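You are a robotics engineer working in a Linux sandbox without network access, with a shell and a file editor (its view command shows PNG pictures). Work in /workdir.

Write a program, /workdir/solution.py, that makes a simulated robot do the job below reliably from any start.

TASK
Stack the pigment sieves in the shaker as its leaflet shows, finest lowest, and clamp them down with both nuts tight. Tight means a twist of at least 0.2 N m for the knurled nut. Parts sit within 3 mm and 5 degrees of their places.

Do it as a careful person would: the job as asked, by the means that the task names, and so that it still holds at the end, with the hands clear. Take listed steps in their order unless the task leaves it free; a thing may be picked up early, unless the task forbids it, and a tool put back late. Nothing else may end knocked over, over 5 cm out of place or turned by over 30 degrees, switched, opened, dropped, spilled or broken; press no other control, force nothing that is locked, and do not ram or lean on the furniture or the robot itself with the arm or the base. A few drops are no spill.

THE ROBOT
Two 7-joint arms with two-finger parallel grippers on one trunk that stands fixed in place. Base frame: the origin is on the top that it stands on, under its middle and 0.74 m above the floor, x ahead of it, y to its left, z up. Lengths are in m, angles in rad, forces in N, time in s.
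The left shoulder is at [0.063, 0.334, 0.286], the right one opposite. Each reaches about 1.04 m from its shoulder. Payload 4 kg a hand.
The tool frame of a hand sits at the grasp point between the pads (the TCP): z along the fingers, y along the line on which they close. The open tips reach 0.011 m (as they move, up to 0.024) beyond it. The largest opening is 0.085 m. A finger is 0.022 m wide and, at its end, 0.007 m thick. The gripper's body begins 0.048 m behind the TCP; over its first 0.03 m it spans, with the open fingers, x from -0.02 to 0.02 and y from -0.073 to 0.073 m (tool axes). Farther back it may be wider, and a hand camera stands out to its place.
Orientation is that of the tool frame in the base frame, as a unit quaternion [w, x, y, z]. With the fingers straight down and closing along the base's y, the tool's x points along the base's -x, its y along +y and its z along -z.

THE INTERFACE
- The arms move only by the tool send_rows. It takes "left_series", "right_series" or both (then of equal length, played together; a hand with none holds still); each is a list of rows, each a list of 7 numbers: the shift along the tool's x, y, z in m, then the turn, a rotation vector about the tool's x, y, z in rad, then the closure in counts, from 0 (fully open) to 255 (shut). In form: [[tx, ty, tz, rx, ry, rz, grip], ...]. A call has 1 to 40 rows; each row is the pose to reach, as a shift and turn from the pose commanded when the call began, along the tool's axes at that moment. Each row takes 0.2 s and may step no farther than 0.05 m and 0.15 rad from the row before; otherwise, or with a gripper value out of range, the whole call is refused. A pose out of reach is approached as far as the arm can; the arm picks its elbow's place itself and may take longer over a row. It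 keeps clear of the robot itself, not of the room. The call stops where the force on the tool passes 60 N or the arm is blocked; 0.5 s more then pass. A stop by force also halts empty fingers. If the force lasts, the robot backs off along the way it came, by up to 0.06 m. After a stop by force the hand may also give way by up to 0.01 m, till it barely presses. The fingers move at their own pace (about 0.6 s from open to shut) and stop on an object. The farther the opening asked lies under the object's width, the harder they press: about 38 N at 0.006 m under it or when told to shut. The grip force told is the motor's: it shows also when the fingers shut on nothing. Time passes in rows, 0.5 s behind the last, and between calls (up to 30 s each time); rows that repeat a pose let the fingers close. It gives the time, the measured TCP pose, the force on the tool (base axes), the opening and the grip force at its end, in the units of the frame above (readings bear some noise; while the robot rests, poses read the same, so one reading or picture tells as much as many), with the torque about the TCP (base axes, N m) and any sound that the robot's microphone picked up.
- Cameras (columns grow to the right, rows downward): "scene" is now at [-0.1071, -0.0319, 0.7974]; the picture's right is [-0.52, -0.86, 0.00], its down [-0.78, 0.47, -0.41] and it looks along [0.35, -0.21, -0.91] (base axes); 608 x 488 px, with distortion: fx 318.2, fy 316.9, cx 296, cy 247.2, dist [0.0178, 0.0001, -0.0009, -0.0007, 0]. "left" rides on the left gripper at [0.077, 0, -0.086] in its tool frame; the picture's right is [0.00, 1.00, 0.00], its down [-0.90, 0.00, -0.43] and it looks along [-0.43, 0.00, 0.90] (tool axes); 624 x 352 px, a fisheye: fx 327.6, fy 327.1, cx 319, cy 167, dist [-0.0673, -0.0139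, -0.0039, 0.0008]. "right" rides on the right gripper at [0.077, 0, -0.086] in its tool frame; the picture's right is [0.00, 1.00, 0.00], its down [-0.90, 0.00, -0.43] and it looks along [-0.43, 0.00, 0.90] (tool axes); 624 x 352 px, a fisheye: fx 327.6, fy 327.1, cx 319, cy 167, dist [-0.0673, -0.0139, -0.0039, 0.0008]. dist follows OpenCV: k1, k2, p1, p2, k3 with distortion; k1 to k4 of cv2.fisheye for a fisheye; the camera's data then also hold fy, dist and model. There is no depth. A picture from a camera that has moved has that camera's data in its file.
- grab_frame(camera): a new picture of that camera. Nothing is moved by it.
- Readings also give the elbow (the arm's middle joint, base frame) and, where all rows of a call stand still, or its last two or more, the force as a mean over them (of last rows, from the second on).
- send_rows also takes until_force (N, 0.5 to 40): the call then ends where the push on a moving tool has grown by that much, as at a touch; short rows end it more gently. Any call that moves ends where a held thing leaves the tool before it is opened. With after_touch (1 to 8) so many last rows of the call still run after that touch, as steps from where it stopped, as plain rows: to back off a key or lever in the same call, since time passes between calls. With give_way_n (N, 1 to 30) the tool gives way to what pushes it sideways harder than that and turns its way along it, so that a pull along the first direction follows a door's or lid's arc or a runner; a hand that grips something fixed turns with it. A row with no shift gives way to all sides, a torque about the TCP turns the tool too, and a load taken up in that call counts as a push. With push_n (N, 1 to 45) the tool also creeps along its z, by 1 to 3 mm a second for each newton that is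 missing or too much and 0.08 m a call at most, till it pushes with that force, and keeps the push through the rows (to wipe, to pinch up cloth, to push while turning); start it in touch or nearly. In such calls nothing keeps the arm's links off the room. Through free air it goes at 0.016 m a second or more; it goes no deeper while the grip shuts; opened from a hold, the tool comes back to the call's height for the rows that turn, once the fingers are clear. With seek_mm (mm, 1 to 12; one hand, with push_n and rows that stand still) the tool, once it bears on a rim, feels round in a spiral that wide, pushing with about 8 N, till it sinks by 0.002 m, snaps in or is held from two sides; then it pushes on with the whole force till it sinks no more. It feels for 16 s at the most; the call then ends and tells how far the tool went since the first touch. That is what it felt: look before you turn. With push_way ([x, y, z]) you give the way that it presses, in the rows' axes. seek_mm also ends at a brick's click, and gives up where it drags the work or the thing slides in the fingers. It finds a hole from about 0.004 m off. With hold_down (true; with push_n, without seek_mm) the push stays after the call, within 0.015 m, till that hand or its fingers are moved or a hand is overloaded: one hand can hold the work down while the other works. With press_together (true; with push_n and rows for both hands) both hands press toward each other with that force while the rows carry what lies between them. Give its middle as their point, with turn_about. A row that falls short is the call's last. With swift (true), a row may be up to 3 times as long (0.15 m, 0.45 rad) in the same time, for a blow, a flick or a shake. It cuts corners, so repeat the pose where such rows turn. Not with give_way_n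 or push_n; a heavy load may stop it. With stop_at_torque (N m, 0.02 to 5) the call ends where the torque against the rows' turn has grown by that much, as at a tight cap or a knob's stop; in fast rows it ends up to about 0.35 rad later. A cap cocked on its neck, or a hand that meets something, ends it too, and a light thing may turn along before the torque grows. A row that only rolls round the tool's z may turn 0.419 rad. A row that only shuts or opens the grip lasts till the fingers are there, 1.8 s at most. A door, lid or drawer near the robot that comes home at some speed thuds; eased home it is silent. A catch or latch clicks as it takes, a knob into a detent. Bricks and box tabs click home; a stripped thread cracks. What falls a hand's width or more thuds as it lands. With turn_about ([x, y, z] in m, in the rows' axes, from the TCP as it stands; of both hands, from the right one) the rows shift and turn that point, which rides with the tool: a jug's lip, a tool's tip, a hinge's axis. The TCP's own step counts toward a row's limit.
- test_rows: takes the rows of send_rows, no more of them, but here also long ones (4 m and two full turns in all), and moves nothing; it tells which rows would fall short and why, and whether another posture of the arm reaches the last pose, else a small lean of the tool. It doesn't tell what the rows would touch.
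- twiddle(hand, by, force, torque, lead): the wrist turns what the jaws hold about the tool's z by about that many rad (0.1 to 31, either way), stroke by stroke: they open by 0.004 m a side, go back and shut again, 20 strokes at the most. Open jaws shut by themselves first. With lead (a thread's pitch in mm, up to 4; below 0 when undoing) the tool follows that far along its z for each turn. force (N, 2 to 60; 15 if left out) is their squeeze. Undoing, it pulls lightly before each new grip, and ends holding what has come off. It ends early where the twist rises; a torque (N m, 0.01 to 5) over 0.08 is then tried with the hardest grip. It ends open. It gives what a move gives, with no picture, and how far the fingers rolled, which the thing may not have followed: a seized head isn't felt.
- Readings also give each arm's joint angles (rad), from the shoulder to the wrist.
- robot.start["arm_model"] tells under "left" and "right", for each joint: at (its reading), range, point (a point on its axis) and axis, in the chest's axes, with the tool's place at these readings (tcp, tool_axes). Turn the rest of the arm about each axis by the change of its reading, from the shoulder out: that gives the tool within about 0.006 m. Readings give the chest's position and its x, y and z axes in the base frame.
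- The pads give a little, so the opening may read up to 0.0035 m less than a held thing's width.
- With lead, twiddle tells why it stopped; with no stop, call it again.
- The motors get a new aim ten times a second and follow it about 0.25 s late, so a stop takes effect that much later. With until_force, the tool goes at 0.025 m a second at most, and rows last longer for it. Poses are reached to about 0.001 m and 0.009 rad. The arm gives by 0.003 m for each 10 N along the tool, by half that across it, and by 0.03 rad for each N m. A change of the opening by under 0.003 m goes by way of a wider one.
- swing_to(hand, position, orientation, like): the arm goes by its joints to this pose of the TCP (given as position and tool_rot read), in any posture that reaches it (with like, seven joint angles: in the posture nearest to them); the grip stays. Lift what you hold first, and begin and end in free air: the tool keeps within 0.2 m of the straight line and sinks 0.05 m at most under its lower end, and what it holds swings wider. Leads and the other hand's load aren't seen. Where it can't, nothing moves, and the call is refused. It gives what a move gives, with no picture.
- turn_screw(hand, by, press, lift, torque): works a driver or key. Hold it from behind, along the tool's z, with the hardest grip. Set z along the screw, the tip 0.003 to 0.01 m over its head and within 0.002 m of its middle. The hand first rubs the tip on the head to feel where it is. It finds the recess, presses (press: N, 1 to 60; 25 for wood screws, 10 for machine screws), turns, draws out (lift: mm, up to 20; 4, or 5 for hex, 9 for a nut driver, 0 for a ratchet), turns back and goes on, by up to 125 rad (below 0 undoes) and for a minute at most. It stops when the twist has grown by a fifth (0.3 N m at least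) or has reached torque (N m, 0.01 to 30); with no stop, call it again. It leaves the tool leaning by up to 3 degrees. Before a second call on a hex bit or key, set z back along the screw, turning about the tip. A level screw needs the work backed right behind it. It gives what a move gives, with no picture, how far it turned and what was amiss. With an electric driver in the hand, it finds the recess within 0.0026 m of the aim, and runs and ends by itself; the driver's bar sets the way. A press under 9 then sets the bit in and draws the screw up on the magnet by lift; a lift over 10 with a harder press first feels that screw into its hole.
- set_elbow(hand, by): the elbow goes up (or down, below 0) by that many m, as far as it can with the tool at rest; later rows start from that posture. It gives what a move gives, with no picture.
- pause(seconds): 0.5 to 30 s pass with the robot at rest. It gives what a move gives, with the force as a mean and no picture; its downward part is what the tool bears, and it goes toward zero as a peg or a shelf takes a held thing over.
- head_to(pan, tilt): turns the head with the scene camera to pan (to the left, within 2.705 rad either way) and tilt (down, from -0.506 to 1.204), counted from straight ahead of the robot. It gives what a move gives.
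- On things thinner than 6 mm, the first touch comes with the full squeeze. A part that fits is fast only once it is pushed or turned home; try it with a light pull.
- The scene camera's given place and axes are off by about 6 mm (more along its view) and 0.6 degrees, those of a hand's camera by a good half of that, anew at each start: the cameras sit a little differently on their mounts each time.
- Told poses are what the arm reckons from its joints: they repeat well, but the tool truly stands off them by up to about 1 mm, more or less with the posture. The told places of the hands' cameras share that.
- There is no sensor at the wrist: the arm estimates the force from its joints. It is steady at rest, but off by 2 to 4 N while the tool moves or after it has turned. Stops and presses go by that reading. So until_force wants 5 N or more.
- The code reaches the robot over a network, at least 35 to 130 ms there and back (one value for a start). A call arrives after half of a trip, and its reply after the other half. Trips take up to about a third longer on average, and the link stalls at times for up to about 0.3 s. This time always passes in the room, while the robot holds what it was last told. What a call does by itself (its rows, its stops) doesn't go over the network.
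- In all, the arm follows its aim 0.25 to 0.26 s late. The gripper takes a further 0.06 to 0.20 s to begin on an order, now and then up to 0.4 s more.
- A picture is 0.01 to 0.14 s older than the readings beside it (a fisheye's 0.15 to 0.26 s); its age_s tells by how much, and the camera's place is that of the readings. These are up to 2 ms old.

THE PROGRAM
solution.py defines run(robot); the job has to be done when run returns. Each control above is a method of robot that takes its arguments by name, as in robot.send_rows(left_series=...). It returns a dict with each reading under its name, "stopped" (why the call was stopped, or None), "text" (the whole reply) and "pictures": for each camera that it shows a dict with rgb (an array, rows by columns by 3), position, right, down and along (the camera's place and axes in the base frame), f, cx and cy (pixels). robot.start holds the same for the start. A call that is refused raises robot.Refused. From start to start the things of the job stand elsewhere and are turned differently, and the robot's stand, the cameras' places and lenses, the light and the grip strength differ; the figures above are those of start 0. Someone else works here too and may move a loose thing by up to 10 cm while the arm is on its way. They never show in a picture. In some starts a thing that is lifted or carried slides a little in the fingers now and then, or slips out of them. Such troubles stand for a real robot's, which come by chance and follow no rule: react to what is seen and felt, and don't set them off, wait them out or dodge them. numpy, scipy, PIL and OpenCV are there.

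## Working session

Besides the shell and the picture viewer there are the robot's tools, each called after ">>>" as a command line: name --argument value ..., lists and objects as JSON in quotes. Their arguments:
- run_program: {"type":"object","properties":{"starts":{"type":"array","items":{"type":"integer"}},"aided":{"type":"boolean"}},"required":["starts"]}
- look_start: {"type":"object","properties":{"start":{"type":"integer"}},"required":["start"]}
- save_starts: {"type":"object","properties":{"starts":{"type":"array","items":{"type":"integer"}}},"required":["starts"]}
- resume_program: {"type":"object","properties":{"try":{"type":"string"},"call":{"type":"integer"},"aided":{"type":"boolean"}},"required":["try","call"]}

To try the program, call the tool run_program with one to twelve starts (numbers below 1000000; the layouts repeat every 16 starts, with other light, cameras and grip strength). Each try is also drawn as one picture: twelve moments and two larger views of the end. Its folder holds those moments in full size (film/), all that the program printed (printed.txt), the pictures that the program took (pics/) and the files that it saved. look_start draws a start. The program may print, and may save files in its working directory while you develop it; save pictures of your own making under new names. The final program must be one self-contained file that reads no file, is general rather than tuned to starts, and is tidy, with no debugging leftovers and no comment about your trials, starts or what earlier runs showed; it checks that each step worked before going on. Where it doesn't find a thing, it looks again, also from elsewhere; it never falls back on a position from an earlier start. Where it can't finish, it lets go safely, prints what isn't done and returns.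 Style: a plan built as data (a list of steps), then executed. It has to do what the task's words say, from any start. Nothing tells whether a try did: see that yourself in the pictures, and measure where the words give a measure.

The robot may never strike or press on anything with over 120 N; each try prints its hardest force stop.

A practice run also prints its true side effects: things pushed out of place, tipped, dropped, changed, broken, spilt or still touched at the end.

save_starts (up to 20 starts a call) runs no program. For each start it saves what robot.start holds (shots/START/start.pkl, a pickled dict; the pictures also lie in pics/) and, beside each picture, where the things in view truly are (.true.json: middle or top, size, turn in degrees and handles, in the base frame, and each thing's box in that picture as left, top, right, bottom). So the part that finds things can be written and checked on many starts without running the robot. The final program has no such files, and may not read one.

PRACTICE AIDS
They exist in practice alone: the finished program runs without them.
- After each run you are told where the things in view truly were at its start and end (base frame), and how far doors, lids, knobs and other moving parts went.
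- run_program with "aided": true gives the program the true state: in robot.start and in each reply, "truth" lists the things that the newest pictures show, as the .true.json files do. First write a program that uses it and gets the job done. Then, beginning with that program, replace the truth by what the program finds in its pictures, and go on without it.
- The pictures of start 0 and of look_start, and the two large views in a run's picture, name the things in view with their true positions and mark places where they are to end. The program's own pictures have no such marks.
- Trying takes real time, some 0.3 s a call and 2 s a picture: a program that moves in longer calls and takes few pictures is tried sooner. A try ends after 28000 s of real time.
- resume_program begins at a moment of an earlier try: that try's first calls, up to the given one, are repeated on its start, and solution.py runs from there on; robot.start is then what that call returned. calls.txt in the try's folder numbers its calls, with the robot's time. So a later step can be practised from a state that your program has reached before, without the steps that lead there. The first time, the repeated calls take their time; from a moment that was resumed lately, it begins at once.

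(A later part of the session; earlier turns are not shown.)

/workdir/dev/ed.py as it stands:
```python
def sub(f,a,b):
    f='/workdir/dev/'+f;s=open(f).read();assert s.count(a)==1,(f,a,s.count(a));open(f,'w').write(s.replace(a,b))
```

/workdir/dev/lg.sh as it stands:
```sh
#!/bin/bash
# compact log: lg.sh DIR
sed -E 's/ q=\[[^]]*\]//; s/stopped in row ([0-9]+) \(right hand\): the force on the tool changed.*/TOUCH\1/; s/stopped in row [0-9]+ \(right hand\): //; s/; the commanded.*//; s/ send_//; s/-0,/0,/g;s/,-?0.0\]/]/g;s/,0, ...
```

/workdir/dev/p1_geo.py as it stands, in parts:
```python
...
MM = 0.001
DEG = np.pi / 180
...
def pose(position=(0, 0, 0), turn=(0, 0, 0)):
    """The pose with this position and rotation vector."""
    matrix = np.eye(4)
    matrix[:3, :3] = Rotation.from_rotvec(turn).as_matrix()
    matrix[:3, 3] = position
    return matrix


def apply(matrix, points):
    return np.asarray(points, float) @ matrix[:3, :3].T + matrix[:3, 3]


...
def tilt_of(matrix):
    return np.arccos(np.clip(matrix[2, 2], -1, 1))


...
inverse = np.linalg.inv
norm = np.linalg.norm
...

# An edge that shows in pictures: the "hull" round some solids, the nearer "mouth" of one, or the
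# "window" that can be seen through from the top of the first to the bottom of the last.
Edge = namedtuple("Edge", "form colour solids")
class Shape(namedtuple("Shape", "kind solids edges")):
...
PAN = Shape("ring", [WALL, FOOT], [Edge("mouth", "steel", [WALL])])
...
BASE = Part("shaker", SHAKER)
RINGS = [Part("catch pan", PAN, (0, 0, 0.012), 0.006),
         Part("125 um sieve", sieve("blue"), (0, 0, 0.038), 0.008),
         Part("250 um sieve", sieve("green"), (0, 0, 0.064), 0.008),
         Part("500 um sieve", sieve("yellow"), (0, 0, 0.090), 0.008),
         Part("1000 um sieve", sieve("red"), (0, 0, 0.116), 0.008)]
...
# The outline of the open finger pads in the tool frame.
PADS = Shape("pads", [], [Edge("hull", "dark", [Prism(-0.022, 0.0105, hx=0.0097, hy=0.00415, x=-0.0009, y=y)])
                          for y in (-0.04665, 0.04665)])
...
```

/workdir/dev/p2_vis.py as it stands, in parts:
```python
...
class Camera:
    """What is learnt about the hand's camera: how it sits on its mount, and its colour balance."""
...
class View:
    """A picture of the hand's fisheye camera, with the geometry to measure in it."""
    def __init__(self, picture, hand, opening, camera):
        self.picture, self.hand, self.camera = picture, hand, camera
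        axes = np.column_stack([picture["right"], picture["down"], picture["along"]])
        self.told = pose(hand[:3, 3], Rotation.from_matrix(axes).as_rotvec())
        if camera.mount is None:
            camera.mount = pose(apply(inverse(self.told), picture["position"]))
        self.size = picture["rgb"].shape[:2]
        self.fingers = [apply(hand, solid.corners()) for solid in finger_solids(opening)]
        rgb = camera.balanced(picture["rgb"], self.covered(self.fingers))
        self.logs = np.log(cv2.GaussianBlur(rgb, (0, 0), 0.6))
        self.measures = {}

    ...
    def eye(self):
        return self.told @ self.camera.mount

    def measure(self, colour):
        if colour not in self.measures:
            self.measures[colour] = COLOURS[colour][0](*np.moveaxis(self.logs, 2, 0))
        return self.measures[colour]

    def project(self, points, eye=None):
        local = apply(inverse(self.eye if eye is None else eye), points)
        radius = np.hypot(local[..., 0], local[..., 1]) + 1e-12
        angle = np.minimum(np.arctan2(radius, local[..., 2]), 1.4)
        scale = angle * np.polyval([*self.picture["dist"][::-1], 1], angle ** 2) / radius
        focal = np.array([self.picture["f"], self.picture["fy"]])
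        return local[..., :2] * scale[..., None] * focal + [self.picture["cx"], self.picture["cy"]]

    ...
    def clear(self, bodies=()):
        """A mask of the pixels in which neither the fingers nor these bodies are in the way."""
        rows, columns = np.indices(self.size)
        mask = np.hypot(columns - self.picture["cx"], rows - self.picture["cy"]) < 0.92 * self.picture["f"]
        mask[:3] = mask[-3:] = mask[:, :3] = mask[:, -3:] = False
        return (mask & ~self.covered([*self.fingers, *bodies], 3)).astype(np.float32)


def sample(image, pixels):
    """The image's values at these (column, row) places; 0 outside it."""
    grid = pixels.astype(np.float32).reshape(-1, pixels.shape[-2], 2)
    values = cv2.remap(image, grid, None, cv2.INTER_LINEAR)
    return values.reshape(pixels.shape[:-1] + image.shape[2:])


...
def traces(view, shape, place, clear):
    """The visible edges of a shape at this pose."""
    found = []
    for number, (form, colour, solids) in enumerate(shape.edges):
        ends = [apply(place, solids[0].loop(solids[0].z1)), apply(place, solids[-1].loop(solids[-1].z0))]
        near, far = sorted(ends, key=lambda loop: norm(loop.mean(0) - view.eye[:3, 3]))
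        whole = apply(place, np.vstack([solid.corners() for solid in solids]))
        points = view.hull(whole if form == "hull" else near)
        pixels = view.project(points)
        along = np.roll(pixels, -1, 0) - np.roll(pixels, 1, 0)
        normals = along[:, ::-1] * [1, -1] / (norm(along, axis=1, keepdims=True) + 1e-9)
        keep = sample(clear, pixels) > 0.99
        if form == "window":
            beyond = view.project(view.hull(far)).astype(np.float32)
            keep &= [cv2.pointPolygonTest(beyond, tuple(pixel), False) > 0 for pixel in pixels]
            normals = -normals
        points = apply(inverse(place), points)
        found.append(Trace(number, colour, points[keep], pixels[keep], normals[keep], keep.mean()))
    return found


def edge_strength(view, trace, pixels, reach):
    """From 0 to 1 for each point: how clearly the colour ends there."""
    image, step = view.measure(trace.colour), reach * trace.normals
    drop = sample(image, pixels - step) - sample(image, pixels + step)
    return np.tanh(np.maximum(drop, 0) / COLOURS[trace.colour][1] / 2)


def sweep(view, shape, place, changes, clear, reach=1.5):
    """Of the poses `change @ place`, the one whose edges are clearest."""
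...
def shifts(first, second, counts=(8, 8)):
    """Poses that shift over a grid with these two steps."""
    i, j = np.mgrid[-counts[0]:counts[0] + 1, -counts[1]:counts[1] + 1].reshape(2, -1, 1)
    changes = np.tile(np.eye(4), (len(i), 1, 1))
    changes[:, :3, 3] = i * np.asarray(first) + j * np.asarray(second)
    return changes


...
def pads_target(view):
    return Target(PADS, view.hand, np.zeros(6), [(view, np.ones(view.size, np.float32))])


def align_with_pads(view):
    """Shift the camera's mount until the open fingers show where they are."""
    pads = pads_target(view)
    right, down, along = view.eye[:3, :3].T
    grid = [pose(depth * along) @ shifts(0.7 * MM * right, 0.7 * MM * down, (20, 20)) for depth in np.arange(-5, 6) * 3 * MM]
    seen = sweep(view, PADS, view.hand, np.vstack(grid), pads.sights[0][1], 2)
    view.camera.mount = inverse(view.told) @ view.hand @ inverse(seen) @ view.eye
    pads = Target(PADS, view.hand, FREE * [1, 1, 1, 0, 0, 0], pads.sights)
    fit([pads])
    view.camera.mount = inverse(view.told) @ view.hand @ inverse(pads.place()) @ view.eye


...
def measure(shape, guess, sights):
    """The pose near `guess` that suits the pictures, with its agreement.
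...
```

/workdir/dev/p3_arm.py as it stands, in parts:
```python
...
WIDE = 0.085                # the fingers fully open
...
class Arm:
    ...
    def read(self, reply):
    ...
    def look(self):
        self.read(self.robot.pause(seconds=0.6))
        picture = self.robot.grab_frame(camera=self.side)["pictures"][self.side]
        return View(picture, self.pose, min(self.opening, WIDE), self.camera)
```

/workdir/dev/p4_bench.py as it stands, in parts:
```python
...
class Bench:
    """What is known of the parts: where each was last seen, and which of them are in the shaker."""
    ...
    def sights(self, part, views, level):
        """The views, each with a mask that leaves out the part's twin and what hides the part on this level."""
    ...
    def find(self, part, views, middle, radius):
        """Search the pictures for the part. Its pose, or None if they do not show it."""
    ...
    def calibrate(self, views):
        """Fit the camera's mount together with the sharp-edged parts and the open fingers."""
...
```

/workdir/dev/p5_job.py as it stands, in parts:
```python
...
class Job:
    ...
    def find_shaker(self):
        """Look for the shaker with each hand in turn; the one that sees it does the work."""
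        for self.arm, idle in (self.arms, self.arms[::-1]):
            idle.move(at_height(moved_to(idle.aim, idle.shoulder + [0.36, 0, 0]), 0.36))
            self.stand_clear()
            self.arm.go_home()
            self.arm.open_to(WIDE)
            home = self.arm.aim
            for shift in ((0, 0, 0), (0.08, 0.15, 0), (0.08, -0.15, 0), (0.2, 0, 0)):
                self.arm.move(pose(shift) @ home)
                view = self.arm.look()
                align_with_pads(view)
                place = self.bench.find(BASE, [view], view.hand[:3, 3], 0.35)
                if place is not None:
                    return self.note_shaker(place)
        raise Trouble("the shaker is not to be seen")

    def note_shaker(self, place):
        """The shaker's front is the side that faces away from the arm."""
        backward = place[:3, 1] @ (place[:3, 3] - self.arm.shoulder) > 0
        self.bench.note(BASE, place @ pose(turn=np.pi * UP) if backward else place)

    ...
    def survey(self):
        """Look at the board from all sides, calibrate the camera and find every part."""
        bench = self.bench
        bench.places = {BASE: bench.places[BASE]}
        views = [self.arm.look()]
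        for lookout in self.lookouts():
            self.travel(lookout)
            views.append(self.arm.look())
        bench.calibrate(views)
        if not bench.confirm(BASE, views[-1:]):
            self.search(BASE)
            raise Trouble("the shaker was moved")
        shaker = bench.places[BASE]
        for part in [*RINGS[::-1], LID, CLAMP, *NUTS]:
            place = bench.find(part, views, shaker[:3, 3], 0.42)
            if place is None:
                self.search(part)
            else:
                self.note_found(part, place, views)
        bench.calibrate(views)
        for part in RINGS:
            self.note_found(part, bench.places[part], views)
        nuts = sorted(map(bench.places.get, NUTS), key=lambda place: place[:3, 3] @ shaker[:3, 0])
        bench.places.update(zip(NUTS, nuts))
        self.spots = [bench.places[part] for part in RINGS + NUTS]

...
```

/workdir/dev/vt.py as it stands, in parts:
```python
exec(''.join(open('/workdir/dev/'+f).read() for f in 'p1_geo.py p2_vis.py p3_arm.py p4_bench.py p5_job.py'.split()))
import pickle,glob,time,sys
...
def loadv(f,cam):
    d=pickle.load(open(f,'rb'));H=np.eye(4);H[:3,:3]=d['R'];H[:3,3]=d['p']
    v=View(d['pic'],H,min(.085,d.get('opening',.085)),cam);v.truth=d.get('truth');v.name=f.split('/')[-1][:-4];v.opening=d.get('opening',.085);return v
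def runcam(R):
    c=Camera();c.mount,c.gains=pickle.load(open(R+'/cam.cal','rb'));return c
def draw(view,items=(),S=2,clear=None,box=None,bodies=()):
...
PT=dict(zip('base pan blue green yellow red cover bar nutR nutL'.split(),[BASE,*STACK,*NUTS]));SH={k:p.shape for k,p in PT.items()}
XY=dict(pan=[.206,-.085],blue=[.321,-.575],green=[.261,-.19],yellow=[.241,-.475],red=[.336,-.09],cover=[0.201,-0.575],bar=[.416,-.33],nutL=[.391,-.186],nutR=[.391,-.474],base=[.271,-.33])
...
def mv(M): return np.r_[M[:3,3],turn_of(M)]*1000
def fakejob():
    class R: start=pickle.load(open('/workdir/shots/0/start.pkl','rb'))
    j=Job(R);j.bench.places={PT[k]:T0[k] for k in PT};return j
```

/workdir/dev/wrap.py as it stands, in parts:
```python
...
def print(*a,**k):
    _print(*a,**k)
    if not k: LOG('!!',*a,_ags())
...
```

View /tmp/a.png

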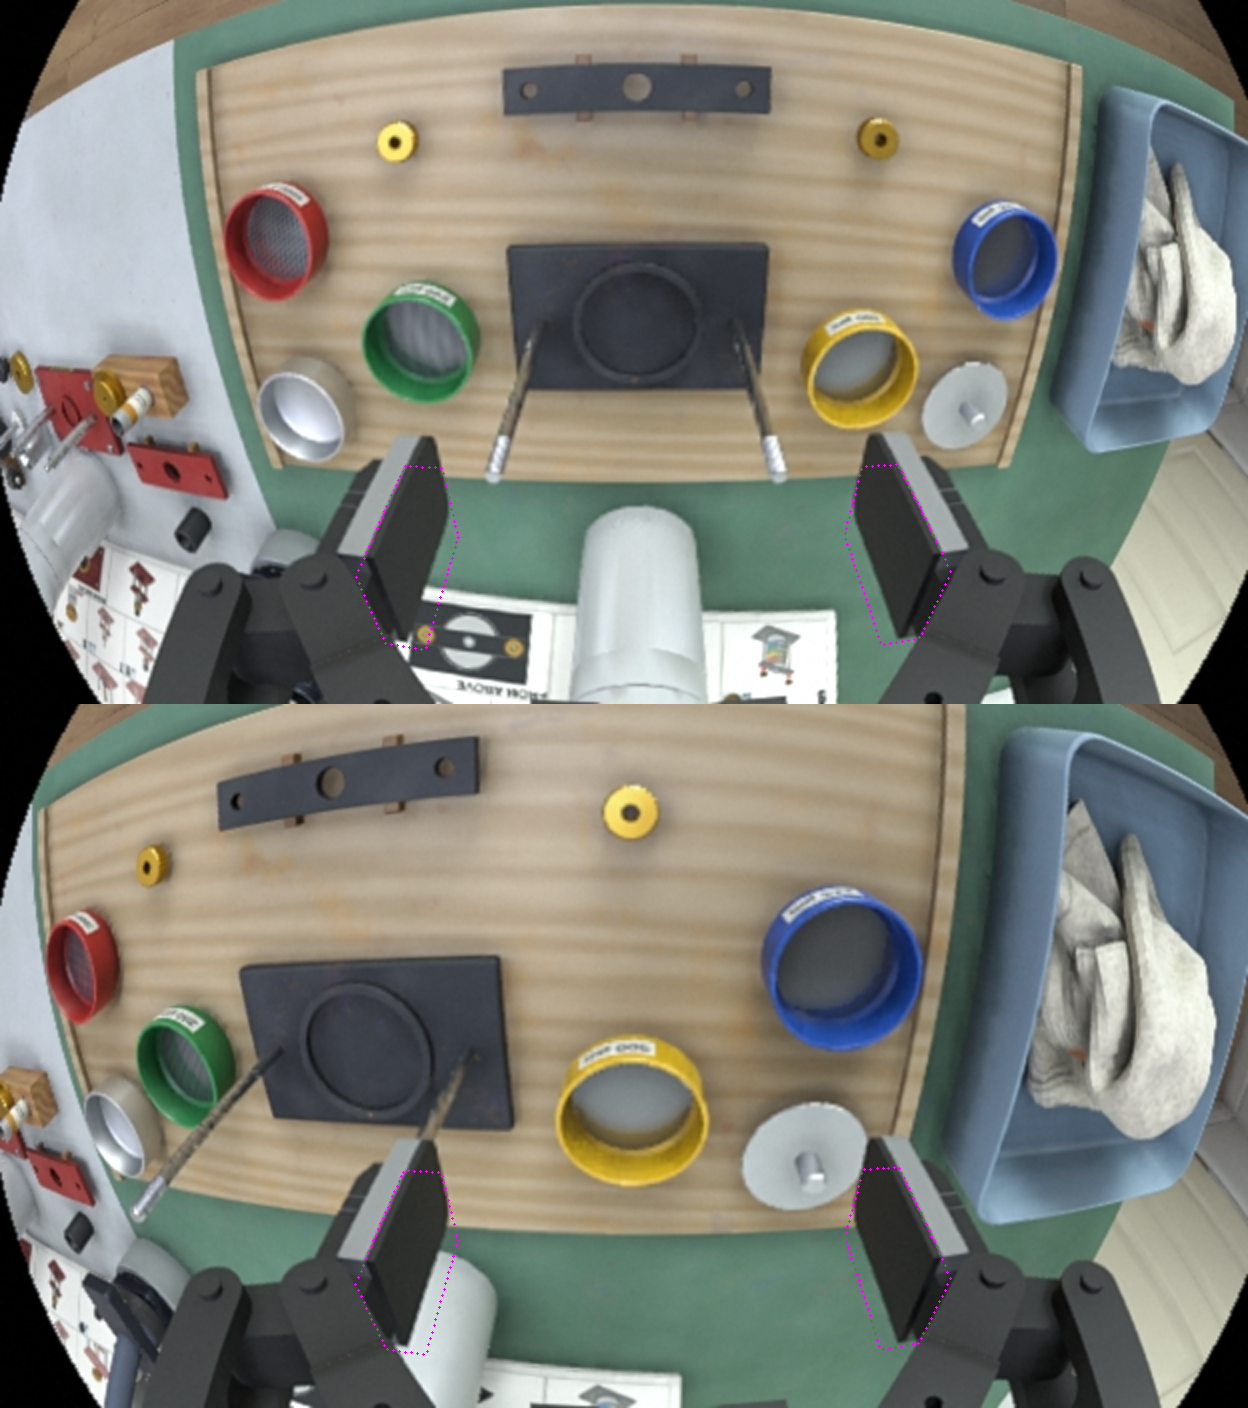

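```bash
cd /workdir/dev && cat > t31.py <<'E'
exec(open('vt.py').read())
def scores(view):
    right, down, along = view.eye[:3, :3].T
    grid = np.vstack([pose(depth * along) @ shifts(0.7 * MM * right, 0.7 * MM * down, (20, 20)) for depth in np.arange(-5, 6) * 3 * MM])
    places=grid@view.hand;sc=np.zeros(len(places));n=0
    for trace in traces(view,PADS,view.hand,np.ones(view.size,np.float32)):
        points = trace.points @ places[:, :3, :3].transpose(0, 2, 1) + places[:, None, :3, 3]
        sc+=edge_strength(view,trace,view.project(points),2).sum(1);n+=len(trace.points)
    sc/=n
    off=grid[:,:3,3]@view.eye[:3,:3]*1e3
    i=sc.argmax()
    c=np.array([view.project(apply(p,[[0,.046,0],[0,-.046,0]])) for p in places[:1]])
    pts=np.array([[0,.046,0],[0,-.046,0]])@places[:, :3, :3].transpose(0, 2, 1) + places[:, None, :3, 3]
    px=view.project(pts);far=norm(px-px[i],axis=2).max(1)>7
    j=np.where(far,sc,0).argmax()
    return f'{-off[i]} {sc[i]:.2f} | 2nd {sc[j]:.2f}'
for R in sorted(glob.glob('../runs/02[456]_*')):
    fs=sorted(glob.glob(R+'/*.pkl'))[:6]
    cam=Camera();vs=[loadv(f,cam) for f in fs]
    out=[R[-11:],scores(vs[0])]
    for fn in (np.max,np.median):
        v=View({**vs[1].picture,'rgb':fn([v.picture['rgb'] for v in vs[1:]],0)},vs[1].hand,.085,cam)
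        out.append(scores(v))
    print(*out,sep='   ')
E
python3 t31.py
```

```text
024_start11   [ 3.5 -3.5  6. ] 0.46 | 2nd 0.38   [ 3.5 -3.5  6. ] 0.54 | 2nd 0.43   [ 3.5 -3.5  6. ] 0.48 | 2nd 0.40
024_start15   [-1.4  1.4 -3. ] 0.52 | 2nd 0.41   [-1.4  1.4 -3. ] 0.56 | 2nd 0.43   [-1.4  1.4 -3. ] 0.54 | 2nd 0.42
024_start16   [-2.8 -2.8  0. ] 0.49 | 2nd 0.42   [-2.8 -2.1  0. ] 0.56 | 2nd 0.45   [-2.8 -2.8  0. ] 0.53 | 2nd 0.42
024_start17   [-2.8  1.4  3. ] 0.49 | 2nd 0.39   [-2.8  1.4  3. ] 0.54 | 2nd 0.43   [-2.8  1.4  3. ] 0.52 | 2nd 0.40
024_start18   [ 1.4  1.4 -3. ] 0.57 | 2nd 0.40   [ 1.4  1.4 -3. ] 0.60 | 2nd 0.45   [ 1.4  1.4 -3. ] 0.58 | 2nd 0.41
024_start20   [-0.7 -0.7  3. ] 0.45 | 2nd 0.40   [-0.7 -0.7  3. ] 0.52 | 2nd 0.42   [-0.7 -0.7  3. ] 0.48 | 2nd 0.40
024_start21   [1.4 0.  0. ] 0.47 | 2nd 0.39   [ 1.4 -0.   0. ] 0.53 | 2nd 0.44   [ 1.4 -0.   0. ] 0.50 | 2nd 0.40
/024_start8   [ 2.8 -0.7 -3. ] 0.51 | 2nd 0.39   [ 2.8 -0.7 -3. ] 0.57 | 2nd 0.44   [ 2.8 -0.7 -3. ] 0.53 | 2nd 0.41
025_start17   [-2.8  1.4  3. ] 0.49 | 2nd 0.39   [-2.8  1.4  3. ] 0.54 | 2nd 0.43   [-2.8  1.4  3. ] 0.51 | 2nd 0.40
025_start22   [-4.2  3.5 -3. ] 0.55 | 2nd 0.46   [-4.2  3.5 -0. ] 0.58 | 2nd 0.42   [-4.2  3.5 -3. ] 0.54 | 2nd 0.47
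025_start23   [ 2.1 -2.1 -0. ] 0.53 | 2nd 0.39   [ 2.1 -2.1 -0. ] 0.56 | 2nd 0.43   [ 2.1 -2.1 -0. ] 0.54 | 2nd 0.40
025_start24   [ 0.  -3.5 -0. ] 0.50 | 2nd 0.40   [ 0.  -3.5 -0. ] 0.56 | 2nd 0.45   [ 0.  -3.5 -0. ] 0.53 | 2nd 0.40
025_start26   [1.4 2.1 6. ] 0.48 | 2nd 0.41   [1.4 2.1 6. ] 0.55 | 2nd 0.47   [1.4 2.1 6. ] 0.51 | 2nd 0.42
025_start28   [-3.5  0.  -0. ] 0.49 | 2nd 0.38   [-3.5  0.  -0. ] 0.56 | 2nd 0.43   [-3.5  0.  -0. ] 0.53 | 2nd 0.39
025_start29   [ 0.   2.8 -3. ] 0.52 | 2nd 0.40   [ 0.   2.8 -3. ] 0.57 | 2nd 0.43   [ 0.   2.8 -3. ] 0.55 | 2nd 0.40
025_start30   [1.4 1.4 6. ] 0.46 | 2nd 0.44   [1.4 2.1 6. ] 0.56 | 2nd 0.45   [1.4 2.1 6. ] 0.51 | 2nd 0.44
025_start31   [ 2.1  2.1 -0. ] 0.50 | 2nd 0.40   [ 1.4  2.1 -0. ] 0.57 | 2nd 0.44   [ 1.4  2.1 -0. ] 0.55 | 2nd 0.41
025_start32   [0.7 1.4 6. ] 0.50 | 2nd 0.40   [0.7 2.1 6. ] 0.56 | 2nd 0.43   [0.7 1.4 6. ] 0.52 | 2nd 0.41
026_start33   [-1.4 -0.  -0. ] 0.48 | 2nd 0.40   [-1.4  0.   0. ] 0.55 | 2nd 0.42   [-1.4  0.   0. ] 0.51 | 2nd 0.40
026_start34   [-2.8 -7.7 -9. ] 0.44 | 2nd 0.44   [-2.8 -0.7 -3. ] 0.52 | 2nd 0.44   [-2.8 -1.4 -3. ] 0.48 | 2nd 0.46
026_start35   [-0.   2.1  9. ] 0.41 | 2nd 0.38   [-0.   2.1  9. ] 0.52 | 2nd 0.42   [-0.   2.1  9. ] 0.48 | 2nd 0.40
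026_start36   [ 2.1 -0.7 -0. ] 0.49 | 2nd 0.39   [ 2.1 -0.7 -0. ] 0.55 | 2nd 0.42   [ 2.1 -0.7 -0. ] 0.51 | 2nd 0.41
026_start37   [-2.8  2.8  0. ] 0.48 | 2nd 0.38   [-2.8  2.8  0. ] 0.55 | 2nd 0.41   [-2.8  2.8  0. ] 0.50 | 2nd 0.38
026_start38   [-2.8  1.4 -0. ] 0.51 | 2nd 0.38   [-2.8  1.4 -0. ] 0.57 | 2nd 0.44   [-2.8  1.4 -0. ] 0.54 | 2nd 0.41
026_start40   [ 0.  -0.7  6. ] 0.49 | 2nd 0.38   [ 0.  -0.7  6. ] 0.55 | 2nd 0.41   [ 0.  -0.7  6. ] 0.50 | 2nd 0.40
026_start41   [ 0. -0.  3.] 0.47 | 2nd 0.38   [0. 0. 3.] 0.54 | 2nd 0.43   [0. 0. 3.] 0.52 | 2nd 0.40
```

```bash
cd /workdir/dev && cat > t32.py <<'E'
exec(open('vt.py').read())
def scores(views,lam,reach=2):
    view=views[0]
    darkness = np.min([other.measure("dark") for other in views], 0)
    outline = traces(view, PADS, view.hand, np.ones(view.size,np.float32))
    points = apply(view.hand, np.vstack([t.points for t in outline])); normals = np.vstack([t.normals for t in outline])
    sh=np.mgrid[-20:21,-20:21,-5:6].reshape(3,-1).T*[.7*MM,.7*MM,3*MM]
    pixels=view.project(points-(sh@view.eye[:3,:3].T)[:,None])
    ins=sample(darkness,pixels-reach*normals).mean(1);out=sample(darkness,pixels+reach*normals).mean(1)
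    res=[]
    for l in lam:
        sc=l*ins-out
        i=sc.argmax();far=norm(pixels[:,::40]-pixels[i,::40],axis=2).max(1)>7
        j=np.where(far,sc,-9).argmax();base=(l-1)*ins[i]
        res.append(f'{sh[i]*1e3} {sc[i]-base:.3f}/{sc[j]-base:.3f}')
    return '  '.join(res)
for R in sorted(glob.glob('../runs/02[56]_*')):
    fs=sorted(glob.glob(R+'/*.pkl'))[:6]
    cam=Camera();vs=[loadv(f,cam) for f in fs]
    print(R[-11:],scores(vs[:1],(1.5,2,3)),'||',scores(vs[1:],(1.5,2)))
E
python3 t32.py
```

```text
025_start17 [-2.8  2.1  3. ] 0.071/0.063  [ -4.2 -14.   15. ] 0.018/0.016  [ -7. -14.  15.] 0.011/0.009 || [-2.8  2.1  3. ] 0.120/0.102  [-2.8  2.1  3. ] 0.120/0.104
025_start22 [-4.2  3.5  0. ] 0.110/0.109  [ -0.7 -14.   15. ] 0.023/0.009  [ -0.7 -14.   15. ] 0.023/0.007 || [-4.2  3.5  0. ] 0.151/0.133  [-4.2  3.5  0. ] 0.151/0.127
025_start23 [ 2.1 -1.4  0. ] 0.096/0.078  [  0. -14.  15.] 0.020/0.020  [ -3.5 -14.   15. ] 0.005/-0.005 || [ 2.1 -1.4  0. ] 0.143/0.112  [ 2.1 -1.4  0. ] 0.143/0.114
025_start24 [-1.4 -2.1  6. ] 0.084/0.083  [ -4.2 -11.9  15. ] 0.032/0.030  [ -3.5 -14.   15. ] 0.010/-0.004 || [ 0.  -3.5  0. ] 0.136/0.115  [ 0.  -3.5  0. ] 0.136/0.122
025_start26 [0.7 2.8 6. ] 0.075/0.062  [  0.7 -14.   15. ] 0.016/0.004  [  0.7 -14.   15. ] 0.016/-0.018 || [1.4 2.8 6. ] 0.118/0.106  [1.4 2.8 6. ] 0.118/0.106
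025_start28 [ -0.7 -13.3  15. ] 0.033/0.031  [ -0.7 -14.   15. ] 0.029/0.014  [ -0.7 -14.   15. ] 0.029/0.028 || [-2.8  0.   0. ] 0.113/0.106  [ -0.7 -14.   15. ] 0.033/0.031
025_start29 [-1.4  3.5  3. ] 0.083/0.082  [ -2.8 -14.   15. ] 0.014/0.014  [ -2.8 -14.   15. ] 0.014/0.012 || [ 0.   2.8 -3. ] 0.139/0.121  [ 0.   2.8 -3. ] 0.139/0.127
025_start30 [ 1.4 -4.2  0. ] 0.094/0.088  [  0. -14.  15.] 0.029/0.016  [  0. -14.  15.] 0.029/0.018 || [2.8 2.8 9. ] 0.132/0.113  [2.8 2.8 9. ] 0.132/0.114
025_start31 [1.4 2.8 0. ] 0.076/0.067  [  2.1 -14.   15. ] 0.019/0.017  [  2.1 -14.   15. ] 0.019/0.017 || [2.8 2.8 3. ] 0.121/0.116  [2.8 2.8 3. ] 0.121/0.110
025_start32 [-0.7  2.8  9. ] 0.079/0.077  [  4.9 -14.   15. ] 0.015/0.008  [  4.9 -14.   15. ] 0.015/0.014 || [0.7 1.4 3. ] 0.139/0.129  [0.7 2.1 6. ] 0.117/0.109
026_start33 [-1.4  0.7  0. ] 0.068/0.064  [ -4.2 -14.   15. ] 0.022/0.016  [ -4.2 -14.   15. ] 0.022/0.017 || [-1.4  0.7  0. ] 0.116/0.111  [-1.4  0.7  0. ] 0.116/0.112
026_start34 [-2.8 -7.7 -9. ] 0.100/0.079  [  1.4 -14.   15. ] 0.008/0.004  [  1.4 -14.   15. ] 0.008/-0.000 || [-1.4  0.7  0. ] 0.101/0.098  [-1.4  0.7  0. ] 0.101/0.095
026_start35 [ 1.4  3.5 12. ] 0.062/0.060  [  7. -14.  15.] 0.013/0.007  [  7. -14.  15.] 0.013/0.004 || [ 1.4  3.5 12. ] 0.112/0.104  [ 1.4  3.5 12. ] 0.112/0.098
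026_start36 [0.7 0.  6. ] 0.082/0.080  [  4.9 -14.   15. ] 0.036/0.023  [ 10.5 -14.   15. ] 0.004/-0.002 || [ 2.1 -0.7  0. ] 0.127/0.122  [  4.9 -14.   15. ] 0.039/0.038
026_start37 [-2.8  3.5  0. ] 0.072/0.071  [  0.7 -14.   15. ] 0.021/0.008  [  1.4 -14.   15. ] 0.016/0.007 || [-2.8  3.5  0. ] 0.111/0.096  [-2.8  3.5  0. ] 0.111/0.098
026_start38 [-2.8  1.4  0. ] 0.093/0.082  [  0.7 -14.   15. ] 0.018/0.007  [  0.7 -14.   15. ] 0.018/0.009 || [-2.8  1.4  0. ] 0.131/0.121  [-2.8  2.1  0. ] 0.129/0.119
026_start40 [ 0.  -0.7  6. ] 0.080/0.075  [  0. -14.  15.] 0.022/0.020  [ -0.7 -14.   15. ] 0.019/0.015 || [ 0.  -0.7  6. ] 0.132/0.113  [ 0.  -0.7  6. ] 0.132/0.119
026_start41 [  3.5 -13.3  15. ] 0.033/0.022  [  3.5 -13.3  15. ] 0.033/0.000  [  3.5 -13.3  15. ] 0.033/-0.012 || [1.4 1.4 6. ] 0.104/0.094  [1.4 1.4 6. ] 0.104/0.093
```

```bash
cd /workdir/dev && cat > t33.py <<'E'
exec(open('vt.py').read())
ims=[]
for R in ['../runs/026_start33','../runs/026_start35']:
    fs=sorted(glob.glob(R+'/*.pkl'))[:6]
    cam=runcam(R);vs=[loadv(f,cam) for f in fs]
    v=View({**vs[1].picture,'rgb':np.max([v.picture['rgb'] for v in vs[1:]],0)},vs[1].hand,.085,cam)
    ims.append(draw(v,[(PADS,v.hand,np.ones(v.size,np.float32))],S=3,box=(100,190,560,352)))
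cv2.imwrite('/tmp/a.png',np.vstack(ims))
E
python3 t33.py
```

```text
(no output)
```

View /tmp/a.png

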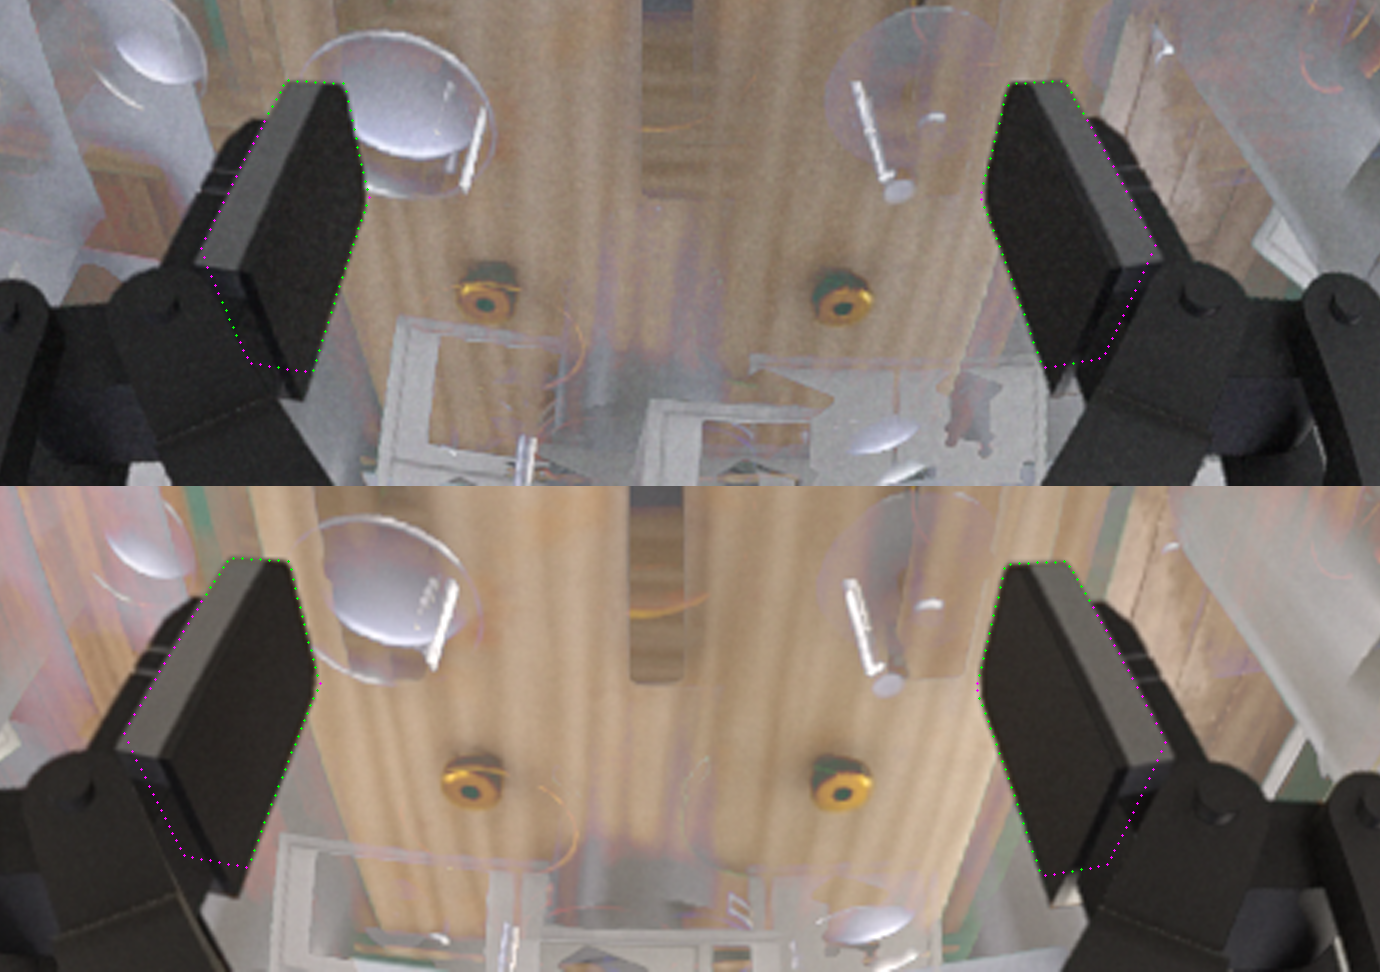

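```bash
cd /workdir/dev && cat > t32.py <<'E'
exec(open('vt.py').read())
def scores(views,reach=2):
    view=views[0]
    darkness = np.min([other.measure("dark") for other in views], 0)
    outline = traces(view, PADS, view.hand, np.ones(view.size,np.float32))
    points = apply(view.hand, np.vstack([t.points for t in outline])); normals = np.vstack([t.normals for t in outline]);px=np.vstack([t.pixels for t in outline])
    k=((np.array([view.picture['cx'],view.picture['cy']])-px)*normals).sum(1)>0
    points,normals=points[k],normals[k]
    sh=np.mgrid[-20:21,-20:21,-5:6].reshape(3,-1).T*[.7*MM,.7*MM,3*MM]
    pixels=view.project(points-(sh@view.eye[:3,:3].T)[:,None])
    sc=np.tanh(np.maximum(sample(darkness,pixels-reach*normals)-sample(darkness,pixels+reach*normals),0)/.14).mean(1)
    i=sc.argmax();far=norm(pixels[:,::20]-pixels[i,::20],axis=2).max(1)>7
    j=np.where(far,sc,-9).argmax()
    return sh[i]*1e3,sc[i],sc[j]
for R in sorted(glob.glob('../runs/02[456]_*')):
    fs=sorted(glob.glob(R+'/*.pkl'))[:6]
    cam=Camera();vs=[loadv(f,cam) for f in fs]
    print(R[-11:],'%s %.2f/%.2f'%scores(vs[:1]),'||','%s %.2f/%.2f'%scores(vs[1:]))
E
python3 t32.py
```

```text
024_start11 [ 3.5 -3.5  6. ] 0.86/0.54 || [ 3.5 -3.5  6. ] 0.96/0.67
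024_start15 [-1.4  1.4 -3. ] 0.88/0.61 || [-1.4  1.4 -3. ] 0.97/0.71
024_start16 [-2.1 -2.1  0. ] 0.84/0.59 || [-2.1 -2.1  0. ] 0.94/0.67
024_start17 [-2.8  2.1  3. ] 0.86/0.60 || [-2.8  2.1  3. ] 0.96/0.68
024_start18 [ 1.4  1.4 -3. ] 0.93/0.57 || [ 1.4  1.4 -3. ] 0.98/0.66
024_start20 [-0.7 -0.7  3. ] 0.85/0.60 || [-0.7 -0.7  3. ] 0.94/0.69
024_start21 [ 1.4  0.  -3. ] 0.78/0.63 || [ 1.4  0.  -3. ] 0.90/0.74
/024_start8 [ 2.8 -0.7 -3. ] 0.87/0.53 || [ 2.8 -0.7 -3. ] 0.97/0.65
025_start17 [-2.8  2.1  3. ] 0.86/0.60 || [-2.8  2.1  3. ] 0.96/0.68
025_start22 [-4.2  3.5 -3. ] 0.92/0.72 || [-4.2  3.5 -3. ] 0.96/0.79
025_start23 [ 2.1 -1.4  0. ] 0.92/0.57 || [ 2.1 -1.4  0. ] 0.98/0.65
025_start24 [ 0.  -3.5  0. ] 0.89/0.61 || [ 0.  -3.5  0. ] 0.97/0.68
025_start26 [1.4 2.8 3. ] 0.82/0.70 || [1.4 2.8 3. ] 0.94/0.81
025_start28 [-2.8  0.   0. ] 0.84/0.62 || [-2.8  0.   0. ] 0.94/0.69
025_start29 [ 0.   2.8 -3. ] 0.89/0.60 || [ 0.   2.8 -3. ] 0.97/0.68
025_start30 [1.4 2.1 3. ] 0.84/0.69 || [1.4 2.1 3. ] 0.94/0.79
025_start31 [2.1 2.1 0. ] 0.83/0.64 || [1.4 2.1 0. ] 0.95/0.70
025_start32 [0.7 2.1 3. ] 0.89/0.67 || [0.7 2.1 3. ] 0.97/0.76
026_start33 [-1.4  0.  -3. ] 0.81/0.67 || [-1.4  0.  -3. ] 0.93/0.78
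026_start34 [-2.1 -1.4 -3. ] 0.74/0.70 || [-2.8 -0.7 -3. ] 0.88/0.70
026_start35 [0.  2.1 9. ] 0.76/0.64 || [0.  2.1 9. ] 0.91/0.71
026_start36 [ 2.1 -0.7  0. ] 0.88/0.65 || [ 2.1 -0.7  0. ] 0.96/0.73
026_start37 [-2.8  2.8 -3. ] 0.81/0.69 || [-2.8  2.8 -3. ] 0.92/0.79
026_start38 [-2.8  1.4 -3. ] 0.85/0.64 || [-2.8  1.4 -3. ] 0.93/0.73
026_start40 [ 0.  -0.7  6. ] 0.88/0.58 || [ 0.  -0.7  6. ] 0.96/0.66
026_start41 [0.7 0.  3. ] 0.80/0.60 || [0.  0.7 3. ] 0.92/0.64
```

```bash
cd /workdir/dev && python3 - <<'E'
from ed import sub
sub('p1_geo.py','''# An edge that shows in pictures: the "hull" round some solids, the nearer "mouth" of one, or the
# "window" that can be seen through from the top of the first to the bottom of the last.''',
'''# An edge that shows in pictures: the "hull" round some solids, the "flank" of that hull which faces
# the picture's middle, the nearer "mouth" of one solid, or the "window" that can be seen through
# from the top of the first to the bottom of the last.''')
sub('p1_geo.py','PADS = Shape("pads", [], [Edge("hull",','PADS = Shape("pads", [], [Edge("flank",')
sub('p2_vis.py','whole if form == "hull" else near','whole if form in ("hull", "flank") else near')
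sub('p2_vis.py','''        if form == "window":
''','''        if form == "flank":
            keep &= ((view.middle - pixels) * normals).sum(1) > 0
        if form == "window":
''')
sub('p2_vis.py','''        self.size = picture["rgb"].shape[:2]
''','''        self.size, self.middle = picture["rgb"].shape[:2], np.array([picture["cx"], picture["cy"]])
''')
sub('p2_vis.py','''focal + [self.picture["cx"], self.picture["cy"]]''','focal + self.middle')
sub('p2_vis.py','''columns - self.picture["cx"], rows - self.picture["cy"]''','columns - self.middle[0], rows - self.middle[1]')
sub('p2_vis.py','''def align_with_pads(view):
    """Shift the camera's mount until the open fingers show where they are."""
    pads = pads_target(view)
    right, down, along = view.eye[:3, :3].T
    grid = [pose(depth * along) @ shifts(0.7 * MM * right, 0.7 * MM * down, (20, 20)) for depth in np.arange(-5, 6) * 3 * MM]
    seen = sweep(view, PADS, view.hand, np.vstack(grid), pads.sights[0][1], 2)
''','''def align_with_pads(views):
    """Shift the camera's mount until the open fingers, which are dark in all views, show where they are."""
    brightest = np.max([view.picture["rgb"] for view in views], 0)
    view = View({**views[0].picture, "rgb": brightest}, views[0].hand, WIDE, views[0].camera)
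    pads = pads_target(view)
    right, down, along = view.eye[:3, :3].T
    across = shifts(0.7 * MM * right, 0.7 * MM * down, (20, 20))
    grid = np.vstack([pose(depth * MM * along) @ across for depth in range(-15, 16, 3)])
    seen = sweep(view, PADS, view.hand, grid, pads.sights[0][1], 2)
''')
sub('p5_job.py','align_with_pads(view)','align_with_pads([view])')
sub('p5_job.py','''            views.append(self.arm.look())
        bench.calibrate(views)
''','''            views.append(self.arm.look())
        align_with_pads(views)
        bench.calibrate(views)
''')
E
cat > t34.py <<'E'
exec(open('vt.py').read())
def survey(R):
    fs=sorted(glob.glob(R+'/*.pkl'))
    j=fakejob();j.bench=Bench();cam=j.arm.camera
    v=loadv(fs[0],cam);align_with_pads([v]);j.note_shaker(j.bench.find(BASE,[v],v.hand[:3,3],.35))
    it=iter(fs[1:6]);j.arm.look=lambda:loadv(next(it),cam);j.travel=lambda g:None
    j.survey()
    old=runcam(R)
    err=[norm(j.bench.places[PT[k]][:2,3]-XY[k])*1e3 for k in XY];tl=max(tilt_of(p) for p in j.bench.places.values())/DEG
    v=loadv(fs[6],cam);a,p=measure(PAN,j.bench.places[RINGS[0]],j.bench.sights(RINGS[0],[v],.009))
    v=loadv(fs[6],old);a0,p0=measure(PAN,j.bench.places[RINGS[0]],j.bench.sights(RINGS[0],[v],.009))
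    print(R[-11:],mv(inverse(old.mount)@cam.mount),'maxerr %.1f tilt %.1f'%(max(err),tl),'pan %.2f'%a,p[:2,3]*1e3,'old %.2f'%a0,p0[:2,3]*1e3,flush=True)
for R in sys.argv[1:]: survey(R)
E
(python3 t34.py ../runs/026_* ../runs/025_start2[2346] > /tmp/o1 &  python3 t34.py ../runs/024_* ../runs/025_start{28,29,30,31,32} >/tmp/o2; wait); cat /tmp/o1 /tmp/o2
```

```text
026_start33 [ 0.02  0.04 -0.05  0.08 -0.06 -0.06] maxerr 1.5 tilt 0.0 pan 1.00 [206.32 -84.27] old 1.00 [206.33 -84.25]
026_start34 [ 0.43 10.51  2.62 29.05 -1.61 -1.12] maxerr 1.1 tilt 0.0 pan 1.00 [205.98 -85.09] old 0.96 [205.99 -79.41]
026_start35 [-0.01  0.   -0.06 -0.    0.01 -0.01] maxerr 1.6 tilt 0.0 pan 1.00 [206.59 -84.44] old 1.00 [206.61 -84.45]
026_start36 [ 0.03  0.11 -0.18  0.27 -0.13 -0.18] maxerr 1.3 tilt 0.0 pan 1.00 [206.36 -85.03] old 1.00 [206.4  -84.96]
026_start37 [ 0.05  0.04  0.09  0.1  -0.12 -0.01] maxerr 1.2 tilt 0.0 pan 1.00 [206.46 -84.68] old 1.00 [206.42 -84.65]
026_start38 [ 0.03  0.03  0.07  0.09 -0.07 -0.01] maxerr 0.9 tilt 0.0 pan 1.00 [206.37 -84.97] old 1.00 [206.34 -84.95]
026_start40 [ 0.    0.04 -0.03  0.12 -0.01  0.07] maxerr 1.5 tilt 0.0 pan 1.00 [206.64 -85.27] old 1.00 [206.65 -85.26]
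026_start41 [-0.1   0.07 -0.4   0.14  0.15 -0.3 ] maxerr 1.3 tilt 0.0 pan 1.00 [206.35 -85.06] old 1.00 [206.5  -85.02]
025_start22 [ 0.07  0.02  0.09  0.07 -0.16  0.  ] maxerr 1.0 tilt 0.0 pan 1.00 [206.32 -84.99] old 1.00 [206.27 -84.97]
025_start23 [-0.03  0.1  -0.78  0.12 -0.01 -0.2 ] maxerr 0.8 tilt 0.0 pan 1.00 [206.31 -84.88] old 1.00 [206.49 -84.83]
025_start24 [ 0.08  0.11 -0.99  0.12 -0.16  0.42] maxerr 1.2 tilt 0.0 pan 1.00 [206.36 -84.97] old 1.00 [206.5  -84.94]
025_start26 [-0.02  0.11 -0.48  0.26 -0.03 -0.14] maxerr 1.0 tilt 0.0 pan 1.00 [206.2  -84.75] old 0.99 [206.32 -84.72]
024_start11 [-0.01  0.04  0.03  0.11  0.04  0.04] maxerr 1.7 tilt 0.0 pan 1.00 [206.45 -84.81] old 1.00 [206.46 -84.79]
024_start15 [ 0.05  0.1  -0.1   0.24 -0.12 -0.1 ] maxerr 2.5 tilt 2.7 pan 1.00 [206.63 -85.23] old 1.00 [206.63 -85.18]
024_start16 [ 0.    0.04 -0.09  0.11 -0.01 -0.04] maxerr 1.1 tilt 0.0 pan 1.00 [206.06 -85.08] old 1.00 [206.08 -85.05]
024_start17 [-0.01  0.05 -0.1   0.1   0.01 -0.12] maxerr 1.7 tilt 2.5 pan 1.00 [206.05 -85.06] old 1.00 [206.08 -85.02]
024_start18 [-0.03  0.09 -0.15  0.19  0.03 -0.13] maxerr 1.1 tilt 0.0 pan 1.00 [206.01 -84.9 ] old 1.00 [206.06 -84.85]
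024_start20 [-0.05  0.05 -0.23  0.11  0.11 -0.09] maxerr 2.0 tilt 2.8 pan 1.00 [206.27 -85.33] old 1.00 [206.35 -85.3 ]
024_start21 [-0.06  0.12 -0.44  0.21  0.11 -0.19] maxerr 2.3 tilt 0.0 pan 1.00 [206.89 -84.69] old 1.00 [207.02 -84.63]
/024_start8 [-0.03  0.07  0.06  0.18  0.06 -0.02] maxerr 1.4 tilt 0.0 pan 1.00 [206.03 -85.04] old 1.00 [206.03 -85.  ]
025_start28 [ 0.02  0.03 -0.02  0.08 -0.06 -0.06] maxerr 1.3 tilt 0.0 pan 1.00 [206.17 -84.66] old 1.00 [206.16 -84.64]
025_start29 [ 0.04  0.09 -0.2   0.17 -0.12 -0.07] maxerr 1.1 tilt 0.0 pan 1.00 [206.38 -84.56] old 1.00 [206.41 -84.51]
025_start30 [ 0.05  0.13 -0.67  0.22 -0.24 -0.23] maxerr 1.7 tilt 2.5 pan 1.00 [206.27 -84.81] old 1.00 [206.41 -84.76]
025_start31 [ 0.    0.07 -0.22  0.16 -0.03 -0.07] maxerr 1.9 tilt 0.0 pan 1.00 [206.83 -84.35] old 1.00 [206.88 -84.32]
025_start32 [-0.    0.04 -0.01  0.08  0.01 -0.07] maxerr 1.4 tilt 0.0 pan 1.00 [206.38 -84.93] old 1.00 [206.39 -84.91]
```

```bash
cd /workdir/dev && for r in 024_start15 024_start17 024_start20 025_start30; do echo $r; ./lg.sh $r | sed -n 22,52p | grep -E "t[1-9]" | cut -c1-200; done; for r in ../runs/02[456]_*; do ./lg.sh $(basename $r) | sed -n 22,56p | grep -E "^  confirm" | tail -10 | sed -E 's/.*(True|False) \S+ \(a=([0-9.]+).*/\2/' | tr '\n' ' '; echo $(basename $r); done
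```

```text
024_start15
  find 125 um sieve [322.3,-574.8,12.1]y0.1t2.8 [0.82, 0.84, 0.95, 0.96]
  front 125 um sieve [322.3,-574.8,12.1]y111.0t2.8
  confirm 125 um sieve True [321.9,-574.9,12.1]y111.0t2.8 (a=0.97 d=[-0.4,-0.1])
  front 125 um sieve [321.9,-574.9,12.1]y112.0t2.8
== grasp catch pan [0.0,0.0]y0.0t0.0 [0.0,-35.7,37.0]y-0.0t180.0 -> [271.2,-330.8,21.0]y89.8t0.0
024_start17
  confirm 125 um sieve True [322.5,-574.2,12.1]y110.9t2.5 (a=0.83 d=[-0.2,0]) (a=0.96 d=[1.5,1.8,3.1,1.6,-1.9])
  front 125 um sieve [322.5,-574.2,12.1]y111.9t2.5
== grasp catch pan [0.0,0.0]y0.0t0.0 [0.0,-35.7,37.0]y-0.0t180.0 -> [271.0,-330.4,21.0]y89.9t0.0
024_start20
  find 125 um sieve [322.5,-574.2,12.2]y1.3t2.8 [0.82, 0.94, 0.95]
  front 125 um sieve [322.5,-574.2,12.2]y111.8t2.8
  confirm 125 um sieve True [322.5,-574.3,12.2]y111.8t2.8 (a=0.93 d=[0,-0.1])
  front 125 um sieve [322.5,-574.3,12.2]y111.8t2.8
== grasp catch pan [0.0,0.0]y0.0t0.0 [0.0,-35.7,37.0]y-0.0t180.0 -> [271.3,-330.3,21.0]y89.9t0.0
025_start30
== grasp catch pan [0.0,0.0]y0.0t0.0 [0.0,-35.7,37.0]y-0.0t180.0 -> [271.0,-330.3,21.0]y90.0t0.0
1.00 0.90 0.82 0.94 0.85 0.94 0.97 0.99 1.00 1.00 024_start11
1.00 0.86 0.83 0.94 0.97 0.93 0.97 0.99 1.00 0.99 024_start15
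0.97 0.89 0.84 0.97 0.95 0.92 0.98 0.99 1.00 0.99 024_start16
1.00 0.88 0.78 0.90 0.83 0.92 0.97 0.98 1.00 0.97 024_start17
0.98 0.91 0.84 0.95 0.87 0.92 0.96 0.98 1.00 0.99 024_start18
1.00 0.85 0.79 0.89 0.93 0.92 0.98 0.99 1.00 0.98 024_start20
1.00 0.87 0.78 0.93 0.94 0.93 0.98 0.97 1.00 0.99 024_start21
1.00 0.91 0.77 0.94 0.85 0.94 0.98 0.99 1.00 0.99 024_start8
0.98 0.88 0.77 0.92 0.85 0.93 0.97 0.99 1.00 0.99 025_start17
0.97 0.89 0.86 0.95 0.94 0.89 0.97 0.98 1.00 0.99 025_start22
1.00 0.90 0.84 0.95 0.96 0.93 0.98 0.95 1.00 0.99 025_start23
0.98 0.88 0.86 0.95 0.98 0.93 0.99 0.98 1.00 0.99 025_start24
0.98 0.84 0.85 0.87 0.93 0.91 0.99 0.92 0.99 0.98 025_start26
1.00 0.87 0.78 0.96 0.91 0.92 0.98 0.99 1.00 1.00 025_start28
1.00 0.93 0.81 0.95 0.95 0.92 0.99 0.99 1.00 0.99 025_start29
1.00 0.87 0.79 0.96 0.93 0.93 0.97 0.98 1.00 0.99 025_start30
0.98 0.88 0.81 0.91 0.95 0.93 0.98 0.99 0.99 0.96 025_start31
0.98 0.89 0.81 0.93 0.95 0.92 0.98 0.99 1.00 0.99 025_start32
1.00 0.87 0.84 0.96 0.95 0.93 0.99 0.98 1.00 0.99 026_start33
0.86 0.67 0.67 0.72 0.77 0.78 0.80 0.83 0.73 0.66 026_start34
1.00 0.89 0.80 0.93 0.94 0.92 0.98 0.99 1.00 0.99 026_start35
0.97 0.86 0.80 0.94 0.92 0.93 0.98 0.97 1.00 0.99 026_start36
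1.00 0.87 0.80 0.90 0.92 0.92 0.99 0.95 1.00 0.99 026_start37
1.00 0.90 0.84 0.94 0.95 0.92 0.97 0.98 1.00 0.99 026_start38
0.97 0.87 0.84 0.92 0.95 0.92 0.98 0.99 1.00 0.99 026_start40
1.00 0.85 0.80 0.93 0.92 0.93 0.98 0.98 1.00 0.99 026_start41
```

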